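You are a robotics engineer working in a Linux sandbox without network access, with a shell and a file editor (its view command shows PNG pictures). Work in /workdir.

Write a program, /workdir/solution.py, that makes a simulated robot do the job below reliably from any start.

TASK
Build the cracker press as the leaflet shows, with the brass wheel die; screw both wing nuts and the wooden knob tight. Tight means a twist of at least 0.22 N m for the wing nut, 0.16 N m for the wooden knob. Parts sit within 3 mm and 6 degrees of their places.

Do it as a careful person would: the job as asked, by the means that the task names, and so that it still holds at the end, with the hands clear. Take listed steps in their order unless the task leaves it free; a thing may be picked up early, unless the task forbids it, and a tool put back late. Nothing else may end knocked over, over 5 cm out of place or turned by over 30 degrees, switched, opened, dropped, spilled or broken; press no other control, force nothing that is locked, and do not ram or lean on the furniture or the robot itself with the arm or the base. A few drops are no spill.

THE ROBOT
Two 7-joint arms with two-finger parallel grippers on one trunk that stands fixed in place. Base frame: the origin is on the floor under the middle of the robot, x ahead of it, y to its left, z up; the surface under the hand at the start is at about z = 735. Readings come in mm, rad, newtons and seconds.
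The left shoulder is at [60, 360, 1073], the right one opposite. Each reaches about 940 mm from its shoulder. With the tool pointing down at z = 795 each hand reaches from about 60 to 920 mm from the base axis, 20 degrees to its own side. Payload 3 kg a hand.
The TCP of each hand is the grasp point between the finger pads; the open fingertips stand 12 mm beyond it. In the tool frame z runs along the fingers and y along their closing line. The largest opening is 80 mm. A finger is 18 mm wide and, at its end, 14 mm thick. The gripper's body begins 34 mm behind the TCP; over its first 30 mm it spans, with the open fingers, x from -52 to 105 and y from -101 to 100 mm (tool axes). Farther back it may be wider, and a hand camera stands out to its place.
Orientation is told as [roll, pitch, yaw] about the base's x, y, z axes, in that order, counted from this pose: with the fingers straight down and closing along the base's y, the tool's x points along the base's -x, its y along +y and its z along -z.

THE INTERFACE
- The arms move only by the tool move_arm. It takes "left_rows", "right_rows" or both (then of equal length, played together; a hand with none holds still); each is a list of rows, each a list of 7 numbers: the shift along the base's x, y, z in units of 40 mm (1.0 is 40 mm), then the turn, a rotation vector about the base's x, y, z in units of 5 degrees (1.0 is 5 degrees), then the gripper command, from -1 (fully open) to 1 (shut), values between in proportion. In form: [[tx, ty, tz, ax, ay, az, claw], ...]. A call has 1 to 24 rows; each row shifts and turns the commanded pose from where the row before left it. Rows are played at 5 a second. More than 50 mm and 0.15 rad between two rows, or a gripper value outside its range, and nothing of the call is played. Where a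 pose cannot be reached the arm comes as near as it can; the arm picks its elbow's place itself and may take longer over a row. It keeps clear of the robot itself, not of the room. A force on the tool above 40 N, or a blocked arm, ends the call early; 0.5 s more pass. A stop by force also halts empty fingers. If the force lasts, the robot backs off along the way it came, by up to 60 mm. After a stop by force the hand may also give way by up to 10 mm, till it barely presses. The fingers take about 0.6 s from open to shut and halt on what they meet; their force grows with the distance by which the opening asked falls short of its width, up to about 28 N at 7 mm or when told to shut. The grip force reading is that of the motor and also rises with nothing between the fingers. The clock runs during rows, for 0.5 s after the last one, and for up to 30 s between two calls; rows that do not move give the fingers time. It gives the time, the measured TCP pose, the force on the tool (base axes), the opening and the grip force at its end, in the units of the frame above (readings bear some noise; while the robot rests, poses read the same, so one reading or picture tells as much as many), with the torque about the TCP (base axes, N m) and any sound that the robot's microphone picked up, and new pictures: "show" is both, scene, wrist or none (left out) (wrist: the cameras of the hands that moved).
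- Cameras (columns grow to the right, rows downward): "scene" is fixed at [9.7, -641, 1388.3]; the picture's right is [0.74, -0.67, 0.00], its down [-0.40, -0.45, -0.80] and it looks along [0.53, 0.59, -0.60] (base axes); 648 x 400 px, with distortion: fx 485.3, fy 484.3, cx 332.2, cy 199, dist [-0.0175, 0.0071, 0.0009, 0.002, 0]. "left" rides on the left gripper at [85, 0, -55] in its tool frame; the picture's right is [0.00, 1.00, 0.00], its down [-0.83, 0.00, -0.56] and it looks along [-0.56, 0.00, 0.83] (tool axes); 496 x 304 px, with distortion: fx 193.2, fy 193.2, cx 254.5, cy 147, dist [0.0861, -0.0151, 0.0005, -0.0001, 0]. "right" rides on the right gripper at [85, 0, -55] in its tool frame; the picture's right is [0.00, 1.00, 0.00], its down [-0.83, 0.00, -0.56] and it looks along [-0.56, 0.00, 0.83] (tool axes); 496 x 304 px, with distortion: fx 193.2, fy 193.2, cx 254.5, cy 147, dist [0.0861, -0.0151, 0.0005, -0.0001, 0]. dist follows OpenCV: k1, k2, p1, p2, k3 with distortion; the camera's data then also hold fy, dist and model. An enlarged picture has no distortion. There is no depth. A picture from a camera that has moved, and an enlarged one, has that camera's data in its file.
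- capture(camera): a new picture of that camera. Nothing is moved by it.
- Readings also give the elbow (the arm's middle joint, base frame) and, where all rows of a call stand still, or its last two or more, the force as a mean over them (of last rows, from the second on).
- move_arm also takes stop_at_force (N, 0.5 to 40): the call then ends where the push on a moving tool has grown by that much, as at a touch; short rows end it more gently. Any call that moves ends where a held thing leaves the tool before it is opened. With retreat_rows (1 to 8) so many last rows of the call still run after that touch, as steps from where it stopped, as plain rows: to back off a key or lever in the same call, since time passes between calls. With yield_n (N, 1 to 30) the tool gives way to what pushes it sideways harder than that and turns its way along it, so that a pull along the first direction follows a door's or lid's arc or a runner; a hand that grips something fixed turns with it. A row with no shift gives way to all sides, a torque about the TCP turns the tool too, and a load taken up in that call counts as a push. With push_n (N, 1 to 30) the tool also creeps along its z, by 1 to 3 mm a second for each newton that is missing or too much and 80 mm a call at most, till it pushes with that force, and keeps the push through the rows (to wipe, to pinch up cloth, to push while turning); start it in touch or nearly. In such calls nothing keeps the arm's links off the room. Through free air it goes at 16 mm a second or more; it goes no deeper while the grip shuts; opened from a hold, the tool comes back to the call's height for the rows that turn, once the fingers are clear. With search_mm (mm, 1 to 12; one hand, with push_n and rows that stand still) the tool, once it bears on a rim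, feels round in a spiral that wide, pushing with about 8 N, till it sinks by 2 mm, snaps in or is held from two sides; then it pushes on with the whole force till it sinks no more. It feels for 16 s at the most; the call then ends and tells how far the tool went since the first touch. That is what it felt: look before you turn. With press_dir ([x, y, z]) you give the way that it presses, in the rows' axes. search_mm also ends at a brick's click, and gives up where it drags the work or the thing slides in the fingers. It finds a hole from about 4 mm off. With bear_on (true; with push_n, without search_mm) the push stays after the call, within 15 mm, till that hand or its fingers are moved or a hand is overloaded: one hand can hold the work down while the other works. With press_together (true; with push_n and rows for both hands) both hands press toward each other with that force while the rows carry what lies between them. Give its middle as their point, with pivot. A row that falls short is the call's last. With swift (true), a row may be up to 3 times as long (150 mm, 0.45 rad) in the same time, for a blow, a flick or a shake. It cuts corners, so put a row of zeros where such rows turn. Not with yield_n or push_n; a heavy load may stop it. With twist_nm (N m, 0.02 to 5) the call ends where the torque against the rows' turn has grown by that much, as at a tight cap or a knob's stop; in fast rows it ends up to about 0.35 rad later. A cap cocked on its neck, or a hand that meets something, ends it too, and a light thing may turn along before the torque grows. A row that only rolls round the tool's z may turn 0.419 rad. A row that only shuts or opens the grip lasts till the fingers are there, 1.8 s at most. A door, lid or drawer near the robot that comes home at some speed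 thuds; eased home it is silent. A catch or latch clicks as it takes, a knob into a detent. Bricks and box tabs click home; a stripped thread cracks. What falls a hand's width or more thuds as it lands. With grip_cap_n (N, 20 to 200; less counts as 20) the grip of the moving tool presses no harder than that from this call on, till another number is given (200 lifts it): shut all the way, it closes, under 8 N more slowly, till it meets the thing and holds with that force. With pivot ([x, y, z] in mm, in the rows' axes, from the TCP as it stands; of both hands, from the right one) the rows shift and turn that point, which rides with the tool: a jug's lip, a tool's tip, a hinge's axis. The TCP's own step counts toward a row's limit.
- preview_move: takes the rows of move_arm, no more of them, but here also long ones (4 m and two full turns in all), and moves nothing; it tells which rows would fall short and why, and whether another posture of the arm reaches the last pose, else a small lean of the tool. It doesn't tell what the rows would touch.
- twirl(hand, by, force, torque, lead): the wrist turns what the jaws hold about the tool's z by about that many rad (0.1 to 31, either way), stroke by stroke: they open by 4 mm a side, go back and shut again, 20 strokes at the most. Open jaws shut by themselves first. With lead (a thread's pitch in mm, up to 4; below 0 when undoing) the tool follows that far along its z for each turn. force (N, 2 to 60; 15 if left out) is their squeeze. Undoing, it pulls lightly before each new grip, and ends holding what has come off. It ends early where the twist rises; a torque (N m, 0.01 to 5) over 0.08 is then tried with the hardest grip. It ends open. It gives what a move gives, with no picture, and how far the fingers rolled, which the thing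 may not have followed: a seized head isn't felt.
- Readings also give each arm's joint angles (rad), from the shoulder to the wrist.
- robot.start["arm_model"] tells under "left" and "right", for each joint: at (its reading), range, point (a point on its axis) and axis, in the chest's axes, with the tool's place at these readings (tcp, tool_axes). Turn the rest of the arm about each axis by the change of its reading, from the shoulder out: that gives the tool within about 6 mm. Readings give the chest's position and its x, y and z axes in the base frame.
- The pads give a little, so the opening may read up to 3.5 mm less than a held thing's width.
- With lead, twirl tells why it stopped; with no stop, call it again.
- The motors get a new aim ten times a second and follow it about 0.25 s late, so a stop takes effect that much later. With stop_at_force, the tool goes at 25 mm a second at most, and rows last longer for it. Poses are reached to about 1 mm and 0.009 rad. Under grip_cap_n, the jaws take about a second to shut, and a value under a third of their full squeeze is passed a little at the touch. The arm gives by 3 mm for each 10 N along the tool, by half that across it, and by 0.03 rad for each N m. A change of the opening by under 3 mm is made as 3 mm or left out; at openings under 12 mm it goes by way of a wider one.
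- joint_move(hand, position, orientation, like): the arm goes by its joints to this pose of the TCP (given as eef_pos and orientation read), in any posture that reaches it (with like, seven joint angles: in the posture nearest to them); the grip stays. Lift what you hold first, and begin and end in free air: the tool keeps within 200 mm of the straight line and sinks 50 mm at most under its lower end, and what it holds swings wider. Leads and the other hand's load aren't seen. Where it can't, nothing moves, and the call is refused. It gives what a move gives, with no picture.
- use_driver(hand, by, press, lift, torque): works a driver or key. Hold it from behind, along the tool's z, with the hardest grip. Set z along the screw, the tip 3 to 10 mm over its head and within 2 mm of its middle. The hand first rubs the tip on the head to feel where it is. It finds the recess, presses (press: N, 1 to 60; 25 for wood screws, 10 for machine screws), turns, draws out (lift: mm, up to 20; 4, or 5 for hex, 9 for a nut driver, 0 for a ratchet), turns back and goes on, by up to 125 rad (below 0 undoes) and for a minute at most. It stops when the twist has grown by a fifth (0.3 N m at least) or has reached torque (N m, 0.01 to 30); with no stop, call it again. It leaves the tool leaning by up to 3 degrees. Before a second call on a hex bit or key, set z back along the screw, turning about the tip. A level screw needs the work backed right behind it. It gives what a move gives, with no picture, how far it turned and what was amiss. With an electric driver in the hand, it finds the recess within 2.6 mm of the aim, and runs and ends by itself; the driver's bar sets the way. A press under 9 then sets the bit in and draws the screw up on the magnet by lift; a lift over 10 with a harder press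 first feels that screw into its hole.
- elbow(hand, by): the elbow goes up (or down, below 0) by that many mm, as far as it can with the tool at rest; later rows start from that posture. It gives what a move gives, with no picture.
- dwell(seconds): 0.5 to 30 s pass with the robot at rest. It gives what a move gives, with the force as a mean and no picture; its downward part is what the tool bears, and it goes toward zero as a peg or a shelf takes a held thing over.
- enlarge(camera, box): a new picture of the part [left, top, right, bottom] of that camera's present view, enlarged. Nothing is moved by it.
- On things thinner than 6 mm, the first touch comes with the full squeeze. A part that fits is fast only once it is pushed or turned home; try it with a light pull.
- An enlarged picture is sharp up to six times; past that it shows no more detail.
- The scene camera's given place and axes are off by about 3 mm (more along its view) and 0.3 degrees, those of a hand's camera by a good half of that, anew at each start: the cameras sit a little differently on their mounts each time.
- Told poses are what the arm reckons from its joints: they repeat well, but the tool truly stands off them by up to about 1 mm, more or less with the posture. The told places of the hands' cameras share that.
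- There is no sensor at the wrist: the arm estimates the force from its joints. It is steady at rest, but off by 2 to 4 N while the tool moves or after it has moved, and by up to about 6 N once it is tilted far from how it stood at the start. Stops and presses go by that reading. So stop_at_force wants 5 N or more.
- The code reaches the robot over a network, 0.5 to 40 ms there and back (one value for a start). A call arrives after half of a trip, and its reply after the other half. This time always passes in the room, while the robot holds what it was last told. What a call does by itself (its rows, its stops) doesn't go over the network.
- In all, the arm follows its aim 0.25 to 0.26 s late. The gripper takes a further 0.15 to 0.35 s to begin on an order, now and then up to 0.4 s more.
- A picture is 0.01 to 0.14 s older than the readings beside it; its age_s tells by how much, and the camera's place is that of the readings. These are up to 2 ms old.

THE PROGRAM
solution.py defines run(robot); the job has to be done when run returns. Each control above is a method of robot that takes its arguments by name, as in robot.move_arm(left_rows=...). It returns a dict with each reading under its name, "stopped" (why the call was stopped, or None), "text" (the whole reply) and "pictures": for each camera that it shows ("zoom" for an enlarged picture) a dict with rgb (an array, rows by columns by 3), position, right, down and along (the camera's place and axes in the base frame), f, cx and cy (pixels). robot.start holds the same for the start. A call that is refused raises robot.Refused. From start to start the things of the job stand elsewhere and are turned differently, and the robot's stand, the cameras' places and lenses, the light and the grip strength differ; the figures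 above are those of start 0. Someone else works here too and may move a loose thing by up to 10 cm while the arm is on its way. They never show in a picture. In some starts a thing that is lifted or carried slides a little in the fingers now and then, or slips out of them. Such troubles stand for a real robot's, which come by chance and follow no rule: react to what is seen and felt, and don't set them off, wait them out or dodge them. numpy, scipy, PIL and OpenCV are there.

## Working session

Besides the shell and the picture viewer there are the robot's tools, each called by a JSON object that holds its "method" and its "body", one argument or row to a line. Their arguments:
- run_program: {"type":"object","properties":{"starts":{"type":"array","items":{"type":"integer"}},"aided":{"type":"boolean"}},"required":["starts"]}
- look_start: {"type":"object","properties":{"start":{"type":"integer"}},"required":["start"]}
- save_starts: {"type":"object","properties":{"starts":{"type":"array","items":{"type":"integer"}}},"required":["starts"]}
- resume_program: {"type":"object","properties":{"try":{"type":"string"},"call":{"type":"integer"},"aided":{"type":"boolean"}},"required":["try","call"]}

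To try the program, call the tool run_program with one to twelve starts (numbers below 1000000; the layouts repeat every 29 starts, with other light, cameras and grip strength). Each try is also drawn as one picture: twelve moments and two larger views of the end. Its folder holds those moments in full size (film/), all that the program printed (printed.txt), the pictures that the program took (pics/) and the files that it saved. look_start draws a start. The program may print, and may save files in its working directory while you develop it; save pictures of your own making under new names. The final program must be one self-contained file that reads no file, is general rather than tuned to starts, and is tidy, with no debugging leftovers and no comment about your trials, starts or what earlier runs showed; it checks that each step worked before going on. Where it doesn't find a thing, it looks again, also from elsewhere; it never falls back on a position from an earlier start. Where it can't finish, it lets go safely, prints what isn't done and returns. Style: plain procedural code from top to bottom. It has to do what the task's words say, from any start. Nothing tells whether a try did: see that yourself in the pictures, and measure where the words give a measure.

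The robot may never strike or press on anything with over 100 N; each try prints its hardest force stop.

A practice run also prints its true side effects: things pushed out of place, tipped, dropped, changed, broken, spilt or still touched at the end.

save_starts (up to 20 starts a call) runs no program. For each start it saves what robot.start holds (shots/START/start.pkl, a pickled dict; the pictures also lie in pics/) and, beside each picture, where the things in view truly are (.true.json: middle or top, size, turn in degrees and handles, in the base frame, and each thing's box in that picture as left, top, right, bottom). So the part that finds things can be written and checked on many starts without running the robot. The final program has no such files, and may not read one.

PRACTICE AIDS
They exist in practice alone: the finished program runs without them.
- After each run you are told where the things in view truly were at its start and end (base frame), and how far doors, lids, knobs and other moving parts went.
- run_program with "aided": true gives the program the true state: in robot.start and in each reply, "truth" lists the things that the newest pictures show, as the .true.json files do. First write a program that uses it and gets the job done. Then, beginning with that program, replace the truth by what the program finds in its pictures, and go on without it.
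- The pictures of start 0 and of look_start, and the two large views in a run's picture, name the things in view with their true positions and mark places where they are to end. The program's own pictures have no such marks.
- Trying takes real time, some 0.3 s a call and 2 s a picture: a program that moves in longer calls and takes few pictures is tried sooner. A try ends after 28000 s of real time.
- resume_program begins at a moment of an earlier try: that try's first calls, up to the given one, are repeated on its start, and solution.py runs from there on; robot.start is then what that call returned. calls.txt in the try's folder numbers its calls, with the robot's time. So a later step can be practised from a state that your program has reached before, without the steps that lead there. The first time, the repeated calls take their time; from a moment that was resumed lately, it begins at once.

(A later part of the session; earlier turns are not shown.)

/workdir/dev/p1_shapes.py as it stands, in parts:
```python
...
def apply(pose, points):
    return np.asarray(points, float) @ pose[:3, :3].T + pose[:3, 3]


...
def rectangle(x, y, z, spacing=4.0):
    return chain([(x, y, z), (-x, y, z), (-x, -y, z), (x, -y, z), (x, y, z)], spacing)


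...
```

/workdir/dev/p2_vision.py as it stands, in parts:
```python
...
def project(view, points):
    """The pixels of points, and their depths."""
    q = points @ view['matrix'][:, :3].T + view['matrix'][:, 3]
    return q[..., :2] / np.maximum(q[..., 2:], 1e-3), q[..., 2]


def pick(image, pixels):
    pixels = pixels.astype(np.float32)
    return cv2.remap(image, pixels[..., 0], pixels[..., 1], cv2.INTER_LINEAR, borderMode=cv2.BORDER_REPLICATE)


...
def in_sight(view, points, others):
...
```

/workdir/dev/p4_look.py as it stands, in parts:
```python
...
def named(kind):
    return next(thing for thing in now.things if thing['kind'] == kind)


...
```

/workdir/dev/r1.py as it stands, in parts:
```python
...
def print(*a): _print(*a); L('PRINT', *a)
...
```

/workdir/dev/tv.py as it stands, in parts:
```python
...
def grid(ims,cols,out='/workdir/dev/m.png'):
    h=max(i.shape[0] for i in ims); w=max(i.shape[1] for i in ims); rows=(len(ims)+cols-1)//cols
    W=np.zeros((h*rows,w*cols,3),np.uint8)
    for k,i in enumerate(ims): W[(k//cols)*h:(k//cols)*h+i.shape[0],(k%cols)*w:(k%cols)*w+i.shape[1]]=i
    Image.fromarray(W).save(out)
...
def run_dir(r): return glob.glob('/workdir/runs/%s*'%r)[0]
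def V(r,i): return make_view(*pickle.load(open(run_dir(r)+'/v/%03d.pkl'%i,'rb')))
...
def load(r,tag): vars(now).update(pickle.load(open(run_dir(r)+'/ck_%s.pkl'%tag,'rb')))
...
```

```bash
cd /workdir/runs && ls -d 02* && for d in 02[2-7]*; do echo "== $d"; grep -n -A14 "plan_shift" $d/log.txt | grep -v "fit#" | grep -c . ; done 2>/dev/null | paste - - ; grep -n -A40 "plan_shift" 027_start4/log.txt | grep -v "fit#.* \(base\|ring\|knob\|top plate\)" | cut -c1-190 | tail -60
```

```text
020_start0
021_start0
022_start12
023_start0
024_start0
025_start0
026_start1
026_start3
026_start4
026_start5
027_start1
027_start3
027_start4
027_start5
== 022_start12	0
== 023_start0	0
== 024_start0	50
== 025_start0	0
== 026_start1	69
== 026_start3	11
== 026_start4	12
== 026_start5	0
== 027_start1	35
== 027_start3	23
== 027_start4	31
== 027_start5	35
473-[266 407s]    mv l 5 (750.6 278.9 768.2 y-1.1 t14.8) w63.5 F [-0.6 -2.   1.2] Mz-0.01 q7 -9 {'stop_at_force': 7.0}  
474-[267 409s]    mv l 1 (750.7 279.2 768.2 y-1.1 t14.8) w52.1 F [-0.5 -1.7  1.2] Mz0.00 q7 -8   
475-[268 410s]    mv l 5 (750.8 279.2 798.3 y-1.1 t14.8) w52.1 F [-0.1 -2.  -3.5] Mz-0.11 q7 -8   
477-[269 410s] plan_put left -> (714.8 272.4 741.0 h180.0 t0.0) cpu 0.2
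478-[270 413s]    mv l 9 (750.4 272.7 923.7 y-1.2 t0.2) w52.1 F [ 0.   0.3 -2.2] Mz-0.08 q7 7   
479-[271 416s]    mv l 14 (751.0 273.0 774.3 y-1.2 t0.3) w52.1 F [ 0.5 -1.3  3.4] Mz0.02 q7 7   
480-[272 418s]    mv l 8 (751.1 273.2 773.4 y-1.3 t0.2) w52.1 F [-0.6 -0.8 -1.3] Mz-0.26 q7 7 {'stop_at_force': 7.0} STOP the force on the tool changed by as much as was asked; the commanded
481-[273 418s]    mv l 1 (750.1 272.5 773.6 y-1.3 t0.3) w63.9 F [ 0.2 -0.4  0. ] Mz-0.16 q7 7   
482-[274 420s]    mv l 6 (750.3 272.9 813.7 y-1.3 t0.3) w63.9 F [ 0.6 -1.  -1.4] Mz-0.18 q7 7   
483-[275 422s]    mv l 6 (713.9 272.7 912.6 y-0.2 t0.3) w63.9 F [ 0.9 -2.  -0.4] Mz-0.25 q7 8   
489-[277 424s]    mv l 8 (717.0 274.4 800.1 y-2.4 t5.2) w63.9 F [-1.  -1.5  0.6] Mz-0.18 q7 1   
492-[279 425s]    mv l 3 (717.7 274.7 780.2 y-2.3 t5.5) w63.9 F [-0.8 -1.5 -0.1] Mz0.05 q7 1   
493-[280 427s]    mv l 4 (717.9 274.3 763.4 y-2.3 t5.5) w63.9 F [ 0.4 -0.9  0.3] Mz-0.19 q7 1 {'stop_at_force': 7.0}  
494-[281 428s]    mv l 1 (718.1 274.7 763.8 y-2.2 t5.6) w52.7 F [-0.5 -0.7  0. ] Mz-0.31 q7 1   
495-[282 430s]    mv l 5 (717.6 275.0 793.5 y-2.3 t5.6) w52.7 F [-0.3 -1.1 -2.5] Mz-0.23 q7 1   
496-[283 434s]    mv l 17 (626.8 -13.1 993.8 y-11.0 t0.2) w52.7 F [ 0.1 -1.1 -1.7] Mz-0.01 q7 26   
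499-[286 436s]    mv l 7 (659.4 153.4 994.0 y-11.0 t0.2) w52.7 F [-0.4 -1.6 -2.6] Mz-0.21 q7 10   
502-[287 436s] fit#277 nut [105, 106, 107] (687.9 -97.6 743.0 h114.7 t89.5) moved [ 0.6  1.8 -0.3] s0.26 err [-2.6  1.8  0.1] yaw 113 tilt 90
503-[287 436s] fit#278 nut [105, 106, 107] (687.8 -97.1 743.2 h114.8 t89.5) moved [ 0.5 -0.1  0. ] s0.27 err [-2.7  2.3  0.3] yaw 113 tilt 90
504-[287 436s] find nut (689.4 -100.3 746.5 h116.8 t90.6) s0.11
--
652:[352 524s] plan_shift -> ('right', '(0.0 7.2 11.7 y90.0 t76.0)', 37.5) cpu 1.2
653-[353 529s]    mv l 13 (459.1 429.5 1029.5 y-0.1 t0.5) w63.9 F [ 0.7 -1.3 -0.6] Mz-0.17 q7 -8   
654-[354 532s]    mv r 11 (565.7 -234.3 914.3 y-58.4 t14.1) w50.8 F [-1.2 -0.5  0.8] Mz0.06 q7 100   
655-[355 532s] fit#376 nut [136] (568.2 -246.1 748.3 h-151.5 t89.6) moved [ 3.5 -0.  -1. ] s0.69 err [ 0.2 -0.9 -1.6] yaw -150 tilt 90
656-[355 532s] fit#377 nut [136] (568.2 -245.6 749.2 h-150.8 t89.6) moved [-0.2 -0.5  0. ] s0.70 err [ 0.  -0.5 -0.7] yaw -150 tilt 90
659-[356 534s]    mv r 9 (562.4 -235.0 796.0 y-60.5 t13.5) w50.8 F [-0.2 -0.9  0.2] Mz0.07 q7 119   
660-[357 534s] fit#380 nut [136, 137] (568.8 -245.5 749.7 h-150.0 t89.8) moved [-0.7  0.2  0.5] s0.73 err [ 0.6 -0.4 -0.3] yaw -150 tilt 90
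661-[357 534s] fit#381 nut [136, 137] (568.9 -245.7 749.4 h-150.2 t89.8) moved [0.1 0.3 0.1] s0.72 err [ 0.7 -0.6 -0.6] yaw -150 tilt 90
662-[357 534s] fit#382 nut [137] (569.3 -246.8 748.7 h-151.6 t89.7) moved [ 0.2  1.1 -0.7] s0.47 err [ 1.3 -1.6 -1.2] yaw -150 tilt 90
663-[357 534s] fit#383 nut [137] (569.1 -246.1 749.2 h-150.6 t89.9) moved [-0.2 -0.7 -0.1] s0.85 err [ 1.  -1.  -0.8] yaw -150 tilt 90
664-[358 536s]    mv r 3 (563.7 -235.2 775.6 y-60.1 t13.9) w50.8 F [-0.6 -1.3  1.2] Mz-0.03 q7 119   
665-[359 537s]    mv r 4 (562.8 -235.0 756.9 y-60.1 t13.8) w50.8 F [-0.4 -1.1  0.7] Mz-0.05 q7 119 {'stop_at_force': 7.0}  
666-[360 538s]    mv r 1 (562.8 -235.2 756.4 y-60.1 t13.8) w35.3 F [-0.6 -1.1  0.8] Mz-0.01 q7 119   
667-[361 540s]    mv r 5 (562.3 -235.0 787.0 y-60.1 t13.8) w35.3 F [-1.3 -1.6 -2. ] Mz0.12 q7 114   
668-[362 540s] fit#384 nut [138] (568.3 -245.1 780.5 h-148.5 t89.7) moved [ 0.3  0.1 -0.6] s0.58 err [-0.2 -0.2  0.5] yaw -149 tilt 90
669-[362 540s] fit#385 nut [138] (568.4 -245.6 780.6 h-150.1 t93.1) moved [ 0.4 -0.   0.9] s0.58 err [ 0.1 -0.5 -0. ] yaw -149 tilt 90
670-[362 540s] fit#386 nut [138] (569.8 -245.7 778.4 h-143.6 t83.0) moved [-1.1  1.1  0.4] s0.51 err [ 0.6 -1.3 -0.4] yaw -149 tilt 90
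671-[362 540s] fit#387 nut [138] (569.5 -248.0 782.1 h-150.7 t102.2) moved [-2.2 -0.3  1.6] s0.40 err [ 1.5 -3.  -0.1] yaw -149 tilt 90
672-[362 540s] fit#388 nut [138] (568.5 -246.7 775.9 h-154.4 t70.7) moved [-1.7 -0.5  1.6] s0.59 err [ 1.1 -1.8 -0.7] yaw -149 tilt 90
673-[362 540s] fit#389 nut [138] (567.4 -245.2 776.9 h-152.5 t89.9) moved [ 1.6 -0.7 -3.2] s0.48 err [-0.5  0.1 -3.1] yaw -149 tilt 90
674-[362 540s] fit#390 nut [138] (568.2 -246.8 777.6 h-153.2 t95.9) moved [ 0.2 -0.8 -2. ] s0.41 err [ 0.5 -1.5 -3.5] yaw -149 tilt 90
675-[362 540s] fit#391 nut [138] (568.0 -245.7 775.6 h-152.1 t84.4) moved [ 0.3 -0.4 -3.1] s0.44 err [ 0.1 -0.5 -3.4] yaw -149 tilt 90
676-[362 540s] fit#392 nut [138] (568.4 -246.9 777.3 h-153.9 t105.9) moved [ 0.4 -0.7 -0.2] s0.35 err [ 1.  -1.8 -5.6] yaw -149 tilt 90
677-[362 540s] fit#393 nut [138] (567.9 -245.5 771.7 h-151.9 t69.0) moved [ 0.5 -0.5 -0.6] s0.30 err [ 0.2 -0.9 -4.6] yaw -149 tilt 90
678-[362 540s] fit#394 nut [138] (570.5 -247.3 771.1 h-147.5 t90.7) moved [-0.3  0.9 -2.8] s0.22 err [ 1.8 -2.4 -9. ] yaw -149 tilt 90
679-[362 540s] fit#395 nut [138] (570.5 -247.1 772.2 h-146.1 t96.2) moved [ 0.1  1.  -2.4] s0.21 err [ 1.7 -2.5 -9. ] yaw -149 tilt 90
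680-[362 540s] fit#396 nut [138] (569.4 -247.0 766.6 h-148.2 t79.7) moved [0.7 0.1 0.1] s0.16 err [  1.   -2.2 -11.5] yaw -149 tilt 90
681-[362 540s] fit#397 nut [138] (570.5 -247.2 772.2 h-145.0 t105.5) moved [ 0.4  1.  -0.9] s0.17 err [  1.7  -2.9 -10.6] yaw -149 tilt 90
682-[362 540s] fit#398 nut [138] (569.1 -246.9 765.7 h-149.9 t74.3) moved [ 0.2 -0.1 -0.4] s0.16 err [  1.1  -2.2 -11.4] yaw -149 tilt 90
683-[362 540s] plan_put right -> False cpu 0.0
684-[362 540s] PRINT nut: there is no place to put the nut
685-[363 545s]    mv r 24 (637.8 -57.0 963.1 y27.8 t38.0) w35.3 F [ 0.4 -1.9  1.5] Mz-0.10 q7 6   
686-[363 545s] PRINT nut: the right hand was stopped: the pose is out of its reach
687-[363 545s] plan_put right -> False cpu 0.0
688-[363 545s] PRINT nut: there is no place to put the nut
689-[364 546s]    mv r 13 (636.9 -56.5 962.9 y28.6 t38.3) w35.3 F [ 0.3 -2.2  1.1] Mz0.01 q7 4   
690-[364 546s] PRINT nut: the right hand was stopped: the pose is out of its reach
691-[364 546s] plan_put right -> False cpu 0.0
692-[364 546s] PRINT nut: there is no place to put the nut
```

```bash
cd /workdir/runs && for d in 024_start0 026_start1 026_start3 026_start4 027_start1 027_start3 027_start4 027_start5; do echo "== $d"; awk '/plan_shift/{n=1; print} n&&/ mv /{n++; if(n>3&&n<16)print} /plan_put|PRINT/{if(n>3)print}' $d/log.txt | grep -v "mv [lr] [0-9][0-9]" | grep "plan_shift\|stop_at\|mv . 1 \|PRINT" | cut -c1-125; done
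```

```text
== 024_start0
[1 525s] plan_shift -> ('right', '(-3.1 14.7 6.0 y-78.2 t90.1)', 16) cpu 0.8
[7 534s]    mv r 3 (512.6 -459.8 764.2 y8.1 t11.6) w28.6 F [1.  0.3 0.8] Mz0.21 q7 -46 {'stop_at_force': 7.0}  
[8 536s]    mv r 1 (512.3 -460.1 764.5 y8.1 t11.6) w13.9 F [ 1.1 -0.2  1.1] Mz0.14 q7 -46   
[13 547s]    mv r 7 (632.3 -392.3 764.9 y42.6 t11.8) w13.9 F [ 1.  -1.2  0.6] Mz0.26 q7 -56 {'stop_at_force': 7.0} STOP the f
[14 548s]    mv r 1 (632.3 -392.3 764.9 y42.6 t11.8) w25.9 F [ 0.8 -1.3  0.6] Mz0.26 q7 -56   
[15 549s] plan_shift -> ('right', '(-0.0 8.3 14.8 y-90.0 t56.0)', 37.5) cpu 1.0
[21 558s]    mv r 4 (636.9 -384.5 757.0 y42.7 t34.2) w50.9 F [ 2.3 -0.8 -1.1] Mz0.25 q7 -26 {'stop_at_force': 7.0}  
[22 560s]    mv r 1 (636.8 -384.5 756.9 y42.7 t34.2) w36.0 F [ 2.  -0.9 -0.8] Mz0.25 q7 -26   
[28 573s]    mv r 7 (635.8 -386.8 761.6 y166.6 t30.0) w36.0 F [ 1.8 -2.2  3.3] Mz0.23 q7 -166 {'stop_at_force': 7.0}  
[29 574s]    mv r 1 (635.5 -386.7 760.1 y166.6 t30.0) w48.0 F [ 1.1 -2.   0.8] Mz0.19 q7 -166   
[114 716s] PRINT nut: the nut is not on its seat
[147 780s] PRINT nut: the nut slipped out of the fingers
[181 846s] PRINT nut: the nut slipped out of the fingers
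[209 907s] plan_shift -> ('right', '(0.0 0.0 17.0 y-0.0 t8.0)', 17) cpu 1.2
[214 920s] PRINT nut: the nut is not where it was
[215 921s]    mv r 1 (671.3 -183.1 794.0 y116.8 t8.1) w42.2 F [ 0.  -1.5  0.4] Mz0.22 q7 -90   
[242 976s] plan_shift -> ('right', '(0.0 0.0 17.0 y-0.0 t8.0)', 17) cpu 0.8
[247 989s] PRINT nut: the nut is not where it was
[248 990s]    mv r 1 (673.4 -185.3 794.2 y118.6 t8.1) w42.2 F [ 1.5 -3.   0.2] Mz0.10 q7 -98   
[275 1045s] plan_shift -> ('right', '(0.0 0.0 17.0 y-0.0 t8.0)', 17) cpu 1.1
[280 1058s] PRINT nut: the nut is not where it was
[281 1059s]    mv r 1 (670.8 -187.3 793.4 y117.0 t7.9) w42.0 F [ 1.9 -2.2  0.5] Mz0.23 q7 -105   
[296 1089s]    mv l 4 (594.8 -50.8 932.3 y-48.1 t0.2) w30.2 F [-0.2  0.1 -0.4] Mz0.13 q7 13 {'stop_at_force': 7.0}  
[298 1091s] PRINT nut: the nut slipped out of the fingers
[322 1149s] PRINT ring: the ring does not go on
[337 1190s] PRINT ring: the ring does not go on
[370 1273s] PRINT ring: the ring does not go on
[385 1310s] PRINT ring: the ring does not go on
[412 1365s] PRINT ring: the plunger is not to be seen
[429 1397s] PRINT ring: the ring is not on its seat
[460 1456s] PRINT ring: the fingers met something on their way to the ring
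== 026_start1
[188 289s] plan_shift -> ('right', '(-0.0 6.8 100.2 y-90.0 t52.0)', 9.5) cpu 0.4
[193 300s]    mv r 1 (313.3 -406.7 900.4 y92.8 t43.6) w35.1 F [-1.3 -2.8  0.4] Mz-0.06 q7 -28   
[217 338s] plan_shift -> ('left', '(-0.0 7.1 100.5 y-90.0 t52.0)', 9.5) cpu 0.5
[224 362s]    mv l 9 (309.3 475.3 751.9 y91.9 t44.8) w23.0 F [-1.8 -0.7 -2. ] Mz0.24 q7 11 {'stop_at_force': 7.0}  
[225 363s]    mv l 1 (309.5 475.5 751.9 y91.9 t44.8) w0.0 F [-1.9 -0.8 -2. ] Mz0.24 q7 11   
[225 363s] PRINT plunger: the fingers did not close on the plunger
[226 364s]    mv l 1 (309.5 475.5 751.9 y91.9 t44.8) w12.1 F [-1.8 -0.7 -1.9] Mz0.24 q7 11   
[227 366s] plan_shift -> ('left', '(-0.0 6.2 100.2 y-90.0 t48.0)', 9.5) cpu 0.6
[233 375s]    mv l 9 (310.7 477.7 751.2 y91.9 t49.0) w21.8 F [-0.4  0.3 -2.4] Mz0.23 q7 11 {'stop_at_force': 7.0}  
[234 376s]    mv l 1 (310.7 477.8 751.2 y91.9 t49.0) w0.0 F [-0.3  0.2 -2.5] Mz0.23 q7 11   
[234 376s] PRINT plunger: the fingers did not close on the plunger
[235 377s]    mv l 1 (310.7 477.7 751.2 y91.9 t49.0) w12.1 F [-0.4  0.2 -2.4] Mz0.23 q7 11   
[236 379s] plan_shift -> ('left', '(-0.0 6.0 100.0 y-90.0 t48.0)', 9.5) cpu 0.7
[242 388s]    mv l 9 (310.4 478.1 750.7 y91.9 t48.8) w21.8 F [ 0.   0.1 -1.3] Mz0.41 q7 11 {'stop_at_force': 7.0}  
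[243 389s]    mv l 1 (310.4 478.2 750.7 y92.4 t48.8) w0.0 F [-0.2  0.1 -0.6] Mz0.28 q7 11   
[243 389s] PRINT plunger: the fingers did not close on the plunger
[244 390s]    mv l 1 (310.4 478.2 750.7 y92.4 t48.8) w12.1 F [-0.3  0.  -0.7] Mz0.28 q7 11   
[245 392s] plan_shift -> ('left', '(-0.0 6.3 100.3 y-90.0 t48.0)', 9.5) cpu 0.5
[251 401s]    mv l 9 (309.9 479.0 750.4 y92.1 t49.0) w21.8 F [-1.2 -0.4 -0.4] Mz0.37 q7 11 {'stop_at_force': 7.0}  
[252 402s]    mv l 1 (310.1 479.5 750.8 y92.1 t48.9) w0.0 F [-1.9 -0.4 -1. ] Mz0.15 q7 11   
[252 402s] PRINT plunger: the fingers did not close on the plunger
[253 403s]    mv l 1 (310.1 479.5 750.8 y92.1 t48.9) w12.1 F [-1.8 -0.3 -1. ] Mz0.15 q7 11   
[254 405s] plan_shift -> ('left', '(-0.0 7.1 100.5 y-90.0 t52.0)', 9.5) cpu 0.7
[260 414s]    mv l 9 (310.2 478.4 752.0 y92.0 t44.7) w21.8 F [-0.5  0.4 -1.8] Mz0.26 q7 12 {'stop_at_force': 7.0}  
[261 415s]    mv l 1 (310.3 478.4 752.0 y92.0 t44.7) w0.0 F [-0.5  0.5 -2. ] Mz0.26 q7 12   
[261 415s] PRINT plunger: the fingers did not close on the plunger
[261 415s] PRINT NOT DONE 6
== 026_start3
[173 264s] plan_shift -> ('right', '(0.0 0.0 116.0 y-0.0 t16.0)', 9.5) cpu 0.2
[178 269s]    mv r 1 (862.4 -155.3 918.5 y20.4 t16.0) w34.4 F [ 0.  -0.6 -0.7] Mz-0.03 q7 -7   
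[195 296s]    mv r 9 (721.4 -288.2 856.5 y73.7 t0.1) w22.6 F [-0.4  1.1  0.3] Mz0.19 q7 -64 {'stop_at_force': 7.0}  
[196 297s]    mv r 1 (721.5 -288.2 856.9 y73.7 t0.2) w9.8 F [0.1 1.2 0.7] Mz0.18 q7 -64   
[212 318s] PRINT plunger: the plunger is not on its seat
[236 357s] PRINT plunger: there is no way to take the plunger
[236 357s] PRINT plunger: there is no way to take the plunger
[236 357s] PRINT plunger: there is no way to take the plunger
[236 357s] PRINT plunger: there is no way to take the plunger
[236 357s] PRINT plunger: there is no way to take the plunger
[236 357s] PRINT NOT DONE 6
== 026_start4
[219 333s] plan_shift -> ('left', '(-0.0 7.0 100.4 y-90.0 t52.0)', 9.5) cpu 0.4
[224 352s] PRINT plunger: the plunger is not where it was
[225 354s]    mv l 1 (303.2 409.9 887.3 y-88.4 t43.8) w34.1 F [1.2 0.8 0.9] Mz0.15 q7 -24   
[231 357s] PRINT plunger: row 1 steps farther than a row can; nothing moved
[232 358s]    mv l 1 (303.0 410.1 888.4 y-88.4 t43.8) w80.0 F [1.6 0.5 0.2] Mz0.15 q7 -24   
[238 361s] PRINT plunger: row 1 steps farther than a row can; nothing moved
[239 362s]    mv l 1 (303.0 410.1 888.4 y-88.4 t43.8) w80.0 F [1.6 0.5 0.3] Mz0.14 q7 -24   
[245 364s] PRINT plunger: row 1 steps farther than a row can; nothing moved
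[252 368s] PRINT plunger: row 1 steps farther than a row can; nothing moved
[259 372s] PRINT plunger: row 1 steps farther than a row can; nothing moved
[259 372s] PRINT NOT DONE 6
== 027_start1
[253 390s] plan_shift -> ('left', '(0.0 8.1 13.5 y90.0 t64.0)', 37.5) cpu 1.0
[259 399s]    mv l 4 (464.2 -342.4 761.7 y-109.6 t26.0) w51.1 F [ 0.2  0.9 -1.8] Mz0.19 q7 -44 {'stop_at_force': 7.0}  
[259 399s] PRINT nut: the fingers met something on their way to the nut
[260 400s]    mv l 1 (463.9 -342.9 761.9 y-109.8 t26.2) w62.8 F [ 0.2  1.7 -2.2] Mz0.25 q7 -44   
[261 402s] plan_shift -> ('left', '(0.0 7.7 12.8 y90.0 t68.0)', 37.5) cpu 0.9
[267 410s]    mv l 4 (466.1 -341.3 757.7 y-109.4 t21.7) w51.1 F [-1.2  0.8  0.2] Mz0.24 q7 -42 {'stop_at_force': 7.0}  
[268 412s]    mv l 1 (466.4 -341.9 760.4 y-109.0 t21.8) w16.0 F [-1.   1.7  2.6] Mz0.05 q7 -42   
[268 412s] PRINT nut: the fingers did not close on the nut
[269 413s]    mv l 1 (466.5 -341.7 760.4 y-109.0 t21.7) w28.1 F [ 0.2  1.3 -2.9] Mz0.19 q7 -42   
[270 415s] plan_shift -> ('left', '(0.0 8.0 13.4 y90.0 t64.0)', 37.5) cpu 1.0
[279 434s]    mv r 5 (466.5 -365.2 758.2 y126.5 t0.1) w29.2 F [-0.9 -1.3 -0.8] Mz0.09 q7 -134 {'stop_at_force': 7.0}  
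[280 436s]    mv r 1 (466.5 -365.2 758.1 y126.5 t0.1) w16.0 F [-1.5 -1.2 -0.8] Mz0.09 q7 -134   
[292 450s]    mv r 7 (470.5 -104.1 933.8 y166.0 t0.4) w16.4 F [-1.4 -1.5  0.7] Mz-0.03 q7 -134 {'stop_at_force': 12}  
[357 563s] plan_shift -> ('right', '(-0.0 15.0 6.2 y90.0 t89.2)', 16) cpu 2.7
[363 574s]    mv r 3 (432.8 -199.1 758.6 y39.2 t0.0) w28.5 F [-1.1 -1.4 -1.6] Mz-0.11 q7 -5 {'stop_at_force': 7.0}  
[364 575s]    mv r 1 (432.8 -199.1 758.7 y39.2 t0.0) w14.4 F [-1.1 -1.4 -1.1] Mz-0.11 q7 -5   
[369 586s]    mv r 7 (478.6 -322.4 765.0 y45.1 t0.7) w14.4 F [-1.2 -2.  -1.7] Mz-0.03 q7 -39 {'stop_at_force': 7.0} STOP the 
[370 587s]    mv r 1 (478.6 -322.4 764.9 y45.1 t0.7) w26.1 F [-1.  -1.8 -2.3] Mz-0.03 q7 -39   
[371 589s] plan_shift -> ('right', '(0.0 7.9 12.9 y90.0 t68.0)', 37.5) cpu 1.1
[377 598s]    mv r 4 (475.2 -328.4 757.6 y44.1 t22.1) w50.3 F [ 1.7 -0.9 -1.7] Mz0.03 q7 -142 {'stop_at_force': 7.0}  
[378 599s]    mv r 1 (475.1 -328.5 757.5 y44.1 t22.1) w35.9 F [ 1.7 -0.8 -1.7] Mz0.02 q7 -142   
[380 601s] PRINT nut: there is no place to put the nut
[387 609s] PRINT nut: the nut sits badly in the fingers
[390 621s]    mv r 7 (548.7 125.7 758.8 y147.7 t47.9) w35.9 F [ 2.  -2.6 -1.6] Mz-0.02 q7 -43 {'stop_at_force': 7.0} STOP the
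[391 622s]    mv r 1 (548.7 125.7 758.7 y147.7 t47.9) w48.0 F [ 1.8 -2.7 -2.1] Mz-0.03 q7 -43   
[413 655s] PRINT nut: the nut sits badly in the fingers
[420 662s] PRINT nut: the nut sits badly in the fingers
== 027_start3
[251 376s] plan_shift -> ('right', '(0.0 15.0 6.0 y180.0 t89.9)', 13) cpu 2.8
[258 391s]    mv r 3 (511.3 -181.2 764.0 y71.2 t0.2) w25.6 F [-0.3  0.8  1.1] Mz0.07 q7 -48 {'stop_at_force': 7.0}  
[259 392s]    mv r 1 (511.2 -181.2 764.2 y71.2 t0.2) w11.5 F [0.2 0.8 1.3] Mz0.07 q7 -48   
[264 403s]    mv r 7 (698.3 -197.0 764.2 y58.8 t2.6) w11.5 F [-1.6 -0.1  4.9] Mz0.09 q7 -48 {'stop_at_force': 7.0}  
[265 405s]    mv r 1 (698.3 -197.0 764.1 y58.8 t2.6) w23.6 F [0.6 0.5 0.9] Mz0.07 q7 -48   
[266 406s] plan_shift -> ('right', '(0.0 7.9 12.9 y90.0 t68.0)', 37.5) cpu 1.0
[272 417s]    mv r 4 (692.5 -193.7 758.2 y-31.2 t21.9) w50.5 F [ 0.4 -0.7  1.1] Mz0.07 q7 56 {'stop_at_force': 7.0}  
[273 419s]    mv r 1 (692.5 -193.8 758.0 y-31.2 t21.9) w35.1 F [ 0.4 -0.6  1.2] Mz0.07 q7 56   
[278 430s]    mv r 7 (697.7 -197.9 759.3 y-43.0 t45.2) w35.1 F [-1.8  1.4  5.3] Mz0.04 q7 32 {'stop_at_force': 7.0}  
[279 432s]    mv r 1 (697.8 -197.9 759.4 y-42.9 t45.1) w47.1 F [-0.8  1.7  1.8] Mz0.04 q7 32   
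[365 580s] plan_shift -> ('right', '(0.0 8.2 13.6 y90.0 t64.0)', 37.5) cpu 1.5
[371 590s]    mv r 4 (536.6 -254.0 757.8 y168.8 t26.0) w50.9 F [-1.   1.6  0.6] Mz0.11 q7 -155 {'stop_at_force': 7.0}  
[372 592s]    mv r 1 (536.6 -253.9 757.8 y168.8 t25.8) w35.1 F [-1.1  1.2  1.7] Mz0.06 q7 -155   
[376 600s]    mv r 1 (545.7 -217.9 920.5 y52.9 t34.0) w34.9 F [0.1 0.2 0.5] Mz0.26 q7 -13   
[378 605s]    mv r 7 (545.9 -218.2 761.0 y52.3 t33.7) w34.9 F [-1.  -0.5  5.1] Mz0.18 q7 -5 {'stop_at_force': 7.0}  
[379 606s]    mv r 1 (545.8 -218.1 761.0 y52.3 t33.6) w46.9 F [-0.2  0.3  1.4] Mz0.17 q7 -5   
== 027_start4
[240 363s] plan_shift -> ('left', '(-35.0 0.0 17.0 y-0.0 t8.0)', 52) cpu 0.6
[246 371s]    mv l 4 (830.6 354.0 766.8 y18.8 t2.7) w65.4 F [ 0.7 -1.5  0.9] Mz-0.27 q7 19 {'stop_at_force': 7.0}  
[247 373s]    mv l 1 (830.6 354.0 766.6 y18.7 t2.6) w51.8 F [ 0.  -0.9 -0.1] Mz-0.13 q7 19   
[253 387s]    mv l 9 (750.6 272.7 775.3 y179.6 t7.3) w51.8 F [0.2 0.1 0.4] Mz-0.06 q7 -160 {'stop_at_force': 7.0} STOP the fo
[254 388s]    mv l 1 (749.2 272.8 775.3 y179.5 t7.6) w63.5 F [ 1.1 -1.1  0.8] Mz-0.19 q7 -160   
[260 399s] plan_shift -> ('left', '(-35.0 0.0 19.7 y180.0 t0.0)', 52) cpu 0.6
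[266 407s]    mv l 5 (750.6 278.9 768.2 y-1.1 t14.8) w63.5 F [-0.6 -2.   1.2] Mz-0.01 q7 -9 {'stop_at_force': 7.0}  
[267 409s]    mv l 1 (750.7 279.2 768.2 y-1.1 t14.8) w52.1 F [-0.5 -1.7  1.2] Mz0.00 q7 -8   
[272 418s]    mv l 8 (751.1 273.2 773.4 y-1.3 t0.2) w52.1 F [-0.6 -0.8 -1.3] Mz-0.26 q7 7 {'stop_at_force': 7.0} STOP the for
[273 418s]    mv l 1 (750.1 272.5 773.6 y-1.3 t0.3) w63.9 F [ 0.2 -0.4  0. ] Mz-0.16 q7 7   
[289 436s] PRINT top plate: the top plate sits badly in the fingers
[296 444s] PRINT top plate: the top plate sits badly in the fingers
[316 472s] PRINT top plate: the top plate sits badly in the fingers
[323 480s] PRINT top plate: the top plate sits badly in the fingers
[352 524s] plan_shift -> ('right', '(0.0 7.2 11.7 y90.0 t76.0)', 37.5) cpu 1.2
[359 537s]    mv r 4 (562.8 -235.0 756.9 y-60.1 t13.8) w50.8 F [-0.4 -1.1  0.7] Mz-0.05 q7 119 {'stop_at_force': 7.0}  
[360 538s]    mv r 1 (562.8 -235.2 756.4 y-60.1 t13.8) w35.3 F [-0.6 -1.1  0.8] Mz-0.01 q7 119   
[362 540s] PRINT nut: there is no place to put the nut
[363 545s] PRINT nut: the right hand was stopped: the pose is out of its reach
[363 545s] PRINT nut: there is no place to put the nut
[364 546s] PRINT nut: the right hand was stopped: the pose is out of its reach
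[364 546s] PRINT nut: there is no place to put the nut
[365 548s] PRINT nut: the right hand was stopped: the pose is out of its reach
[365 548s] PRINT nut: there is no place to put the nut
[365 548s] PRINT NOT DONE 10
[365 548s] PRINT withdrawing the right hand: there is no place to put the nut
== 027_start5
[95 149s] plan_shift -> ('left', '(0.0 0.0 24.0 y75.0 t8.0)', 57.5) cpu 1.4
[101 162s]    mv l 5 (846.0 324.4 759.7 y-177.8 t7.0) w70.5 F [-2.4 -0.1  3.5] Mz0.02 q7 -159 {'stop_at_force': 7.0}  
[102 164s]    mv l 1 (846.0 324.6 759.5 y-177.9 t6.6) w57.8 F [-3.6 -0.8  4.3] Mz0.01 q7 -160   
[107 177s]    mv l 7 (690.1 33.0 761.1 y-74.1 t5.9) w57.0 F [-2.   0.2 -0.7] Mz0.12 q7 -33 {'stop_at_force': 7.0} STOP the fo
[108 178s]    mv l 1 (690.2 32.9 761.4 y-74.1 t5.8) w69.0 F [-2.   0.   0.9] Mz0.14 q7 -33   
[273 412s] plan_shift -> ('right', '(0.0 7.9 12.9 y90.0 t68.0)', 37.5) cpu 1.0
[280 427s]    mv r 4 (607.2 -324.5 757.2 y-54.6 t22.2) w50.9 F [-0.2 -0.5  0.8] Mz0.12 q7 119 {'stop_at_force': 7.0}  
[281 428s]    mv r 1 (607.0 -324.4 757.0 y-54.6 t22.2) w0.0 F [-0.7 -0.3  0.8] Mz0.03 q7 119   
[281 428s] PRINT nut: the fingers did not close on the nut
[282 429s]    mv r 1 (607.0 -324.5 757.0 y-54.6 t22.2) w12.0 F [-0.6 -0.5  0.8] Mz0.03 q7 119   
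[283 431s] plan_shift -> ('right', '(0.0 7.8 12.9 y90.0 t68.0)', 37.5) cpu 1.0
[285 434s] plan_shift -> ('right', '(0.0 7.9 12.9 y90.0 t68.0)', 37.5) cpu 0.7
[291 443s]    mv r 4 (622.8 -341.7 757.2 y4.1 t22.5) w50.0 F [-1.3  2.   0.7] Mz0.00 q7 37 {'stop_at_force': 7.0}  
[292 445s]    mv r 1 (622.9 -341.9 756.9 y4.1 t22.5) w36.3 F [-1.1  1.5  0.6] Mz-0.04 q7 37   
[297 457s]    mv r 7 (615.9 -311.8 758.9 y60.5 t48.5) w36.1 F [-1.4  0.7  4.6] Mz0.00 q7 -17 {'stop_at_force': 7.0}  
[298 458s]    mv r 1 (615.9 -311.8 758.8 y60.5 t48.5) w48.1 F [-0.5 -0.1 -0.5] Mz0.02 q7 -17   
[383 601s] plan_shift -> ('right', '(0.0 7.5 12.2 y90.0 t72.0)', 37.5) cpu 1.5
[389 611s]    mv r 4 (492.4 -91.0 757.3 y155.4 t17.8) w50.2 F [-0.1  1.   0.2] Mz0.12 q7 -120 {'stop_at_force': 7.0}  
[390 612s]    mv r 1 (492.4 -91.0 757.3 y155.4 t17.7) w36.7 F [0.2 1.3 0.2] Mz0.13 q7 -120   
[392 614s] PRINT nut: there is no place to put the nut
[393 619s] PRINT nut: the right hand was stopped: the pose is out of its reach
[393 619s] PRINT nut: there is no place to put the nut
[394 620s] PRINT nut: the right hand was stopped: the pose is out of its reach
[394 620s] PRINT nut: there is no place to put the nut
[395 621s] PRINT nut: the right hand was stopped: the pose is out of its reach
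[395 621s] PRINT nut: there is no place to put the nut
[395 621s] PRINT NOT DONE 11
[395 621s] PRINT withdrawing the right hand: there is no place to put the nut
```

```bash
cd /workdir/dev && ls ../runs/027_start1/ ../runs/027_start1/film | head -50; ls ../runs/027_start1/v | tail -1; cat > t.py <<'E'
from tv import *
load('027_start1','13')
ids=range(1,len(glob.glob(run_dir('027_start1')+'/v/*.pkl'))+1)
out=[]
for k in ('left tray','right tray'):
    t=named(k); pts=apply(t['pose'],rectangle(110,125,6,20)[:,:3]); sc=[]
    for i in ids:
        if i>100:
            v=V('027_start1',i); sc.append((in_sight(v,pts,[]).mean()*1/np.linalg.norm(v['eye']-t['pose'][:3,3]),i))
    i=max(sc)[1]; print(k,i); v=V('027_start1',i)
    x,y=np.meshgrid(np.arange(-135,135,.6),np.arange(150,-150,-.6))
    P=apply(t['pose'],np.stack([x,y,x*0+8],-1).reshape(-1,3)).reshape(*x.shape,3)
    im=np.clip(pick(v['rgb'],project(v,P)[0])*150,0,255).astype(np.uint8); out.append(im)
grid(out,2)
E
python t.py
```

```text
../runs/027_start1/:
calls.txt
ck_0.pkl
ck_1.pkl
ck_10.pkl
ck_11.pkl
ck_12.pkl
ck_13.pkl
ck_2.pkl
ck_3.pkl
ck_4.pkl
ck_5.pkl
ck_6.pkl
ck_7.pkl
ck_8.pkl
ck_9.pkl
ck_base.pkl
ck_stock.pkl
film
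film.png
fits.pkl
log.txt
pics
printed.txt
solution.py
v

../runs/027_start1/film:
00_0s.png
01_70s.png
02_96s.png
03_141s.png
04_180s.png
05_251s.png
06_319s.png
07_448s.png
08_554s.png
09_758s.png
10_888s.png
11_1006s.png
166.pkl
left tray 126
right tray 158
```

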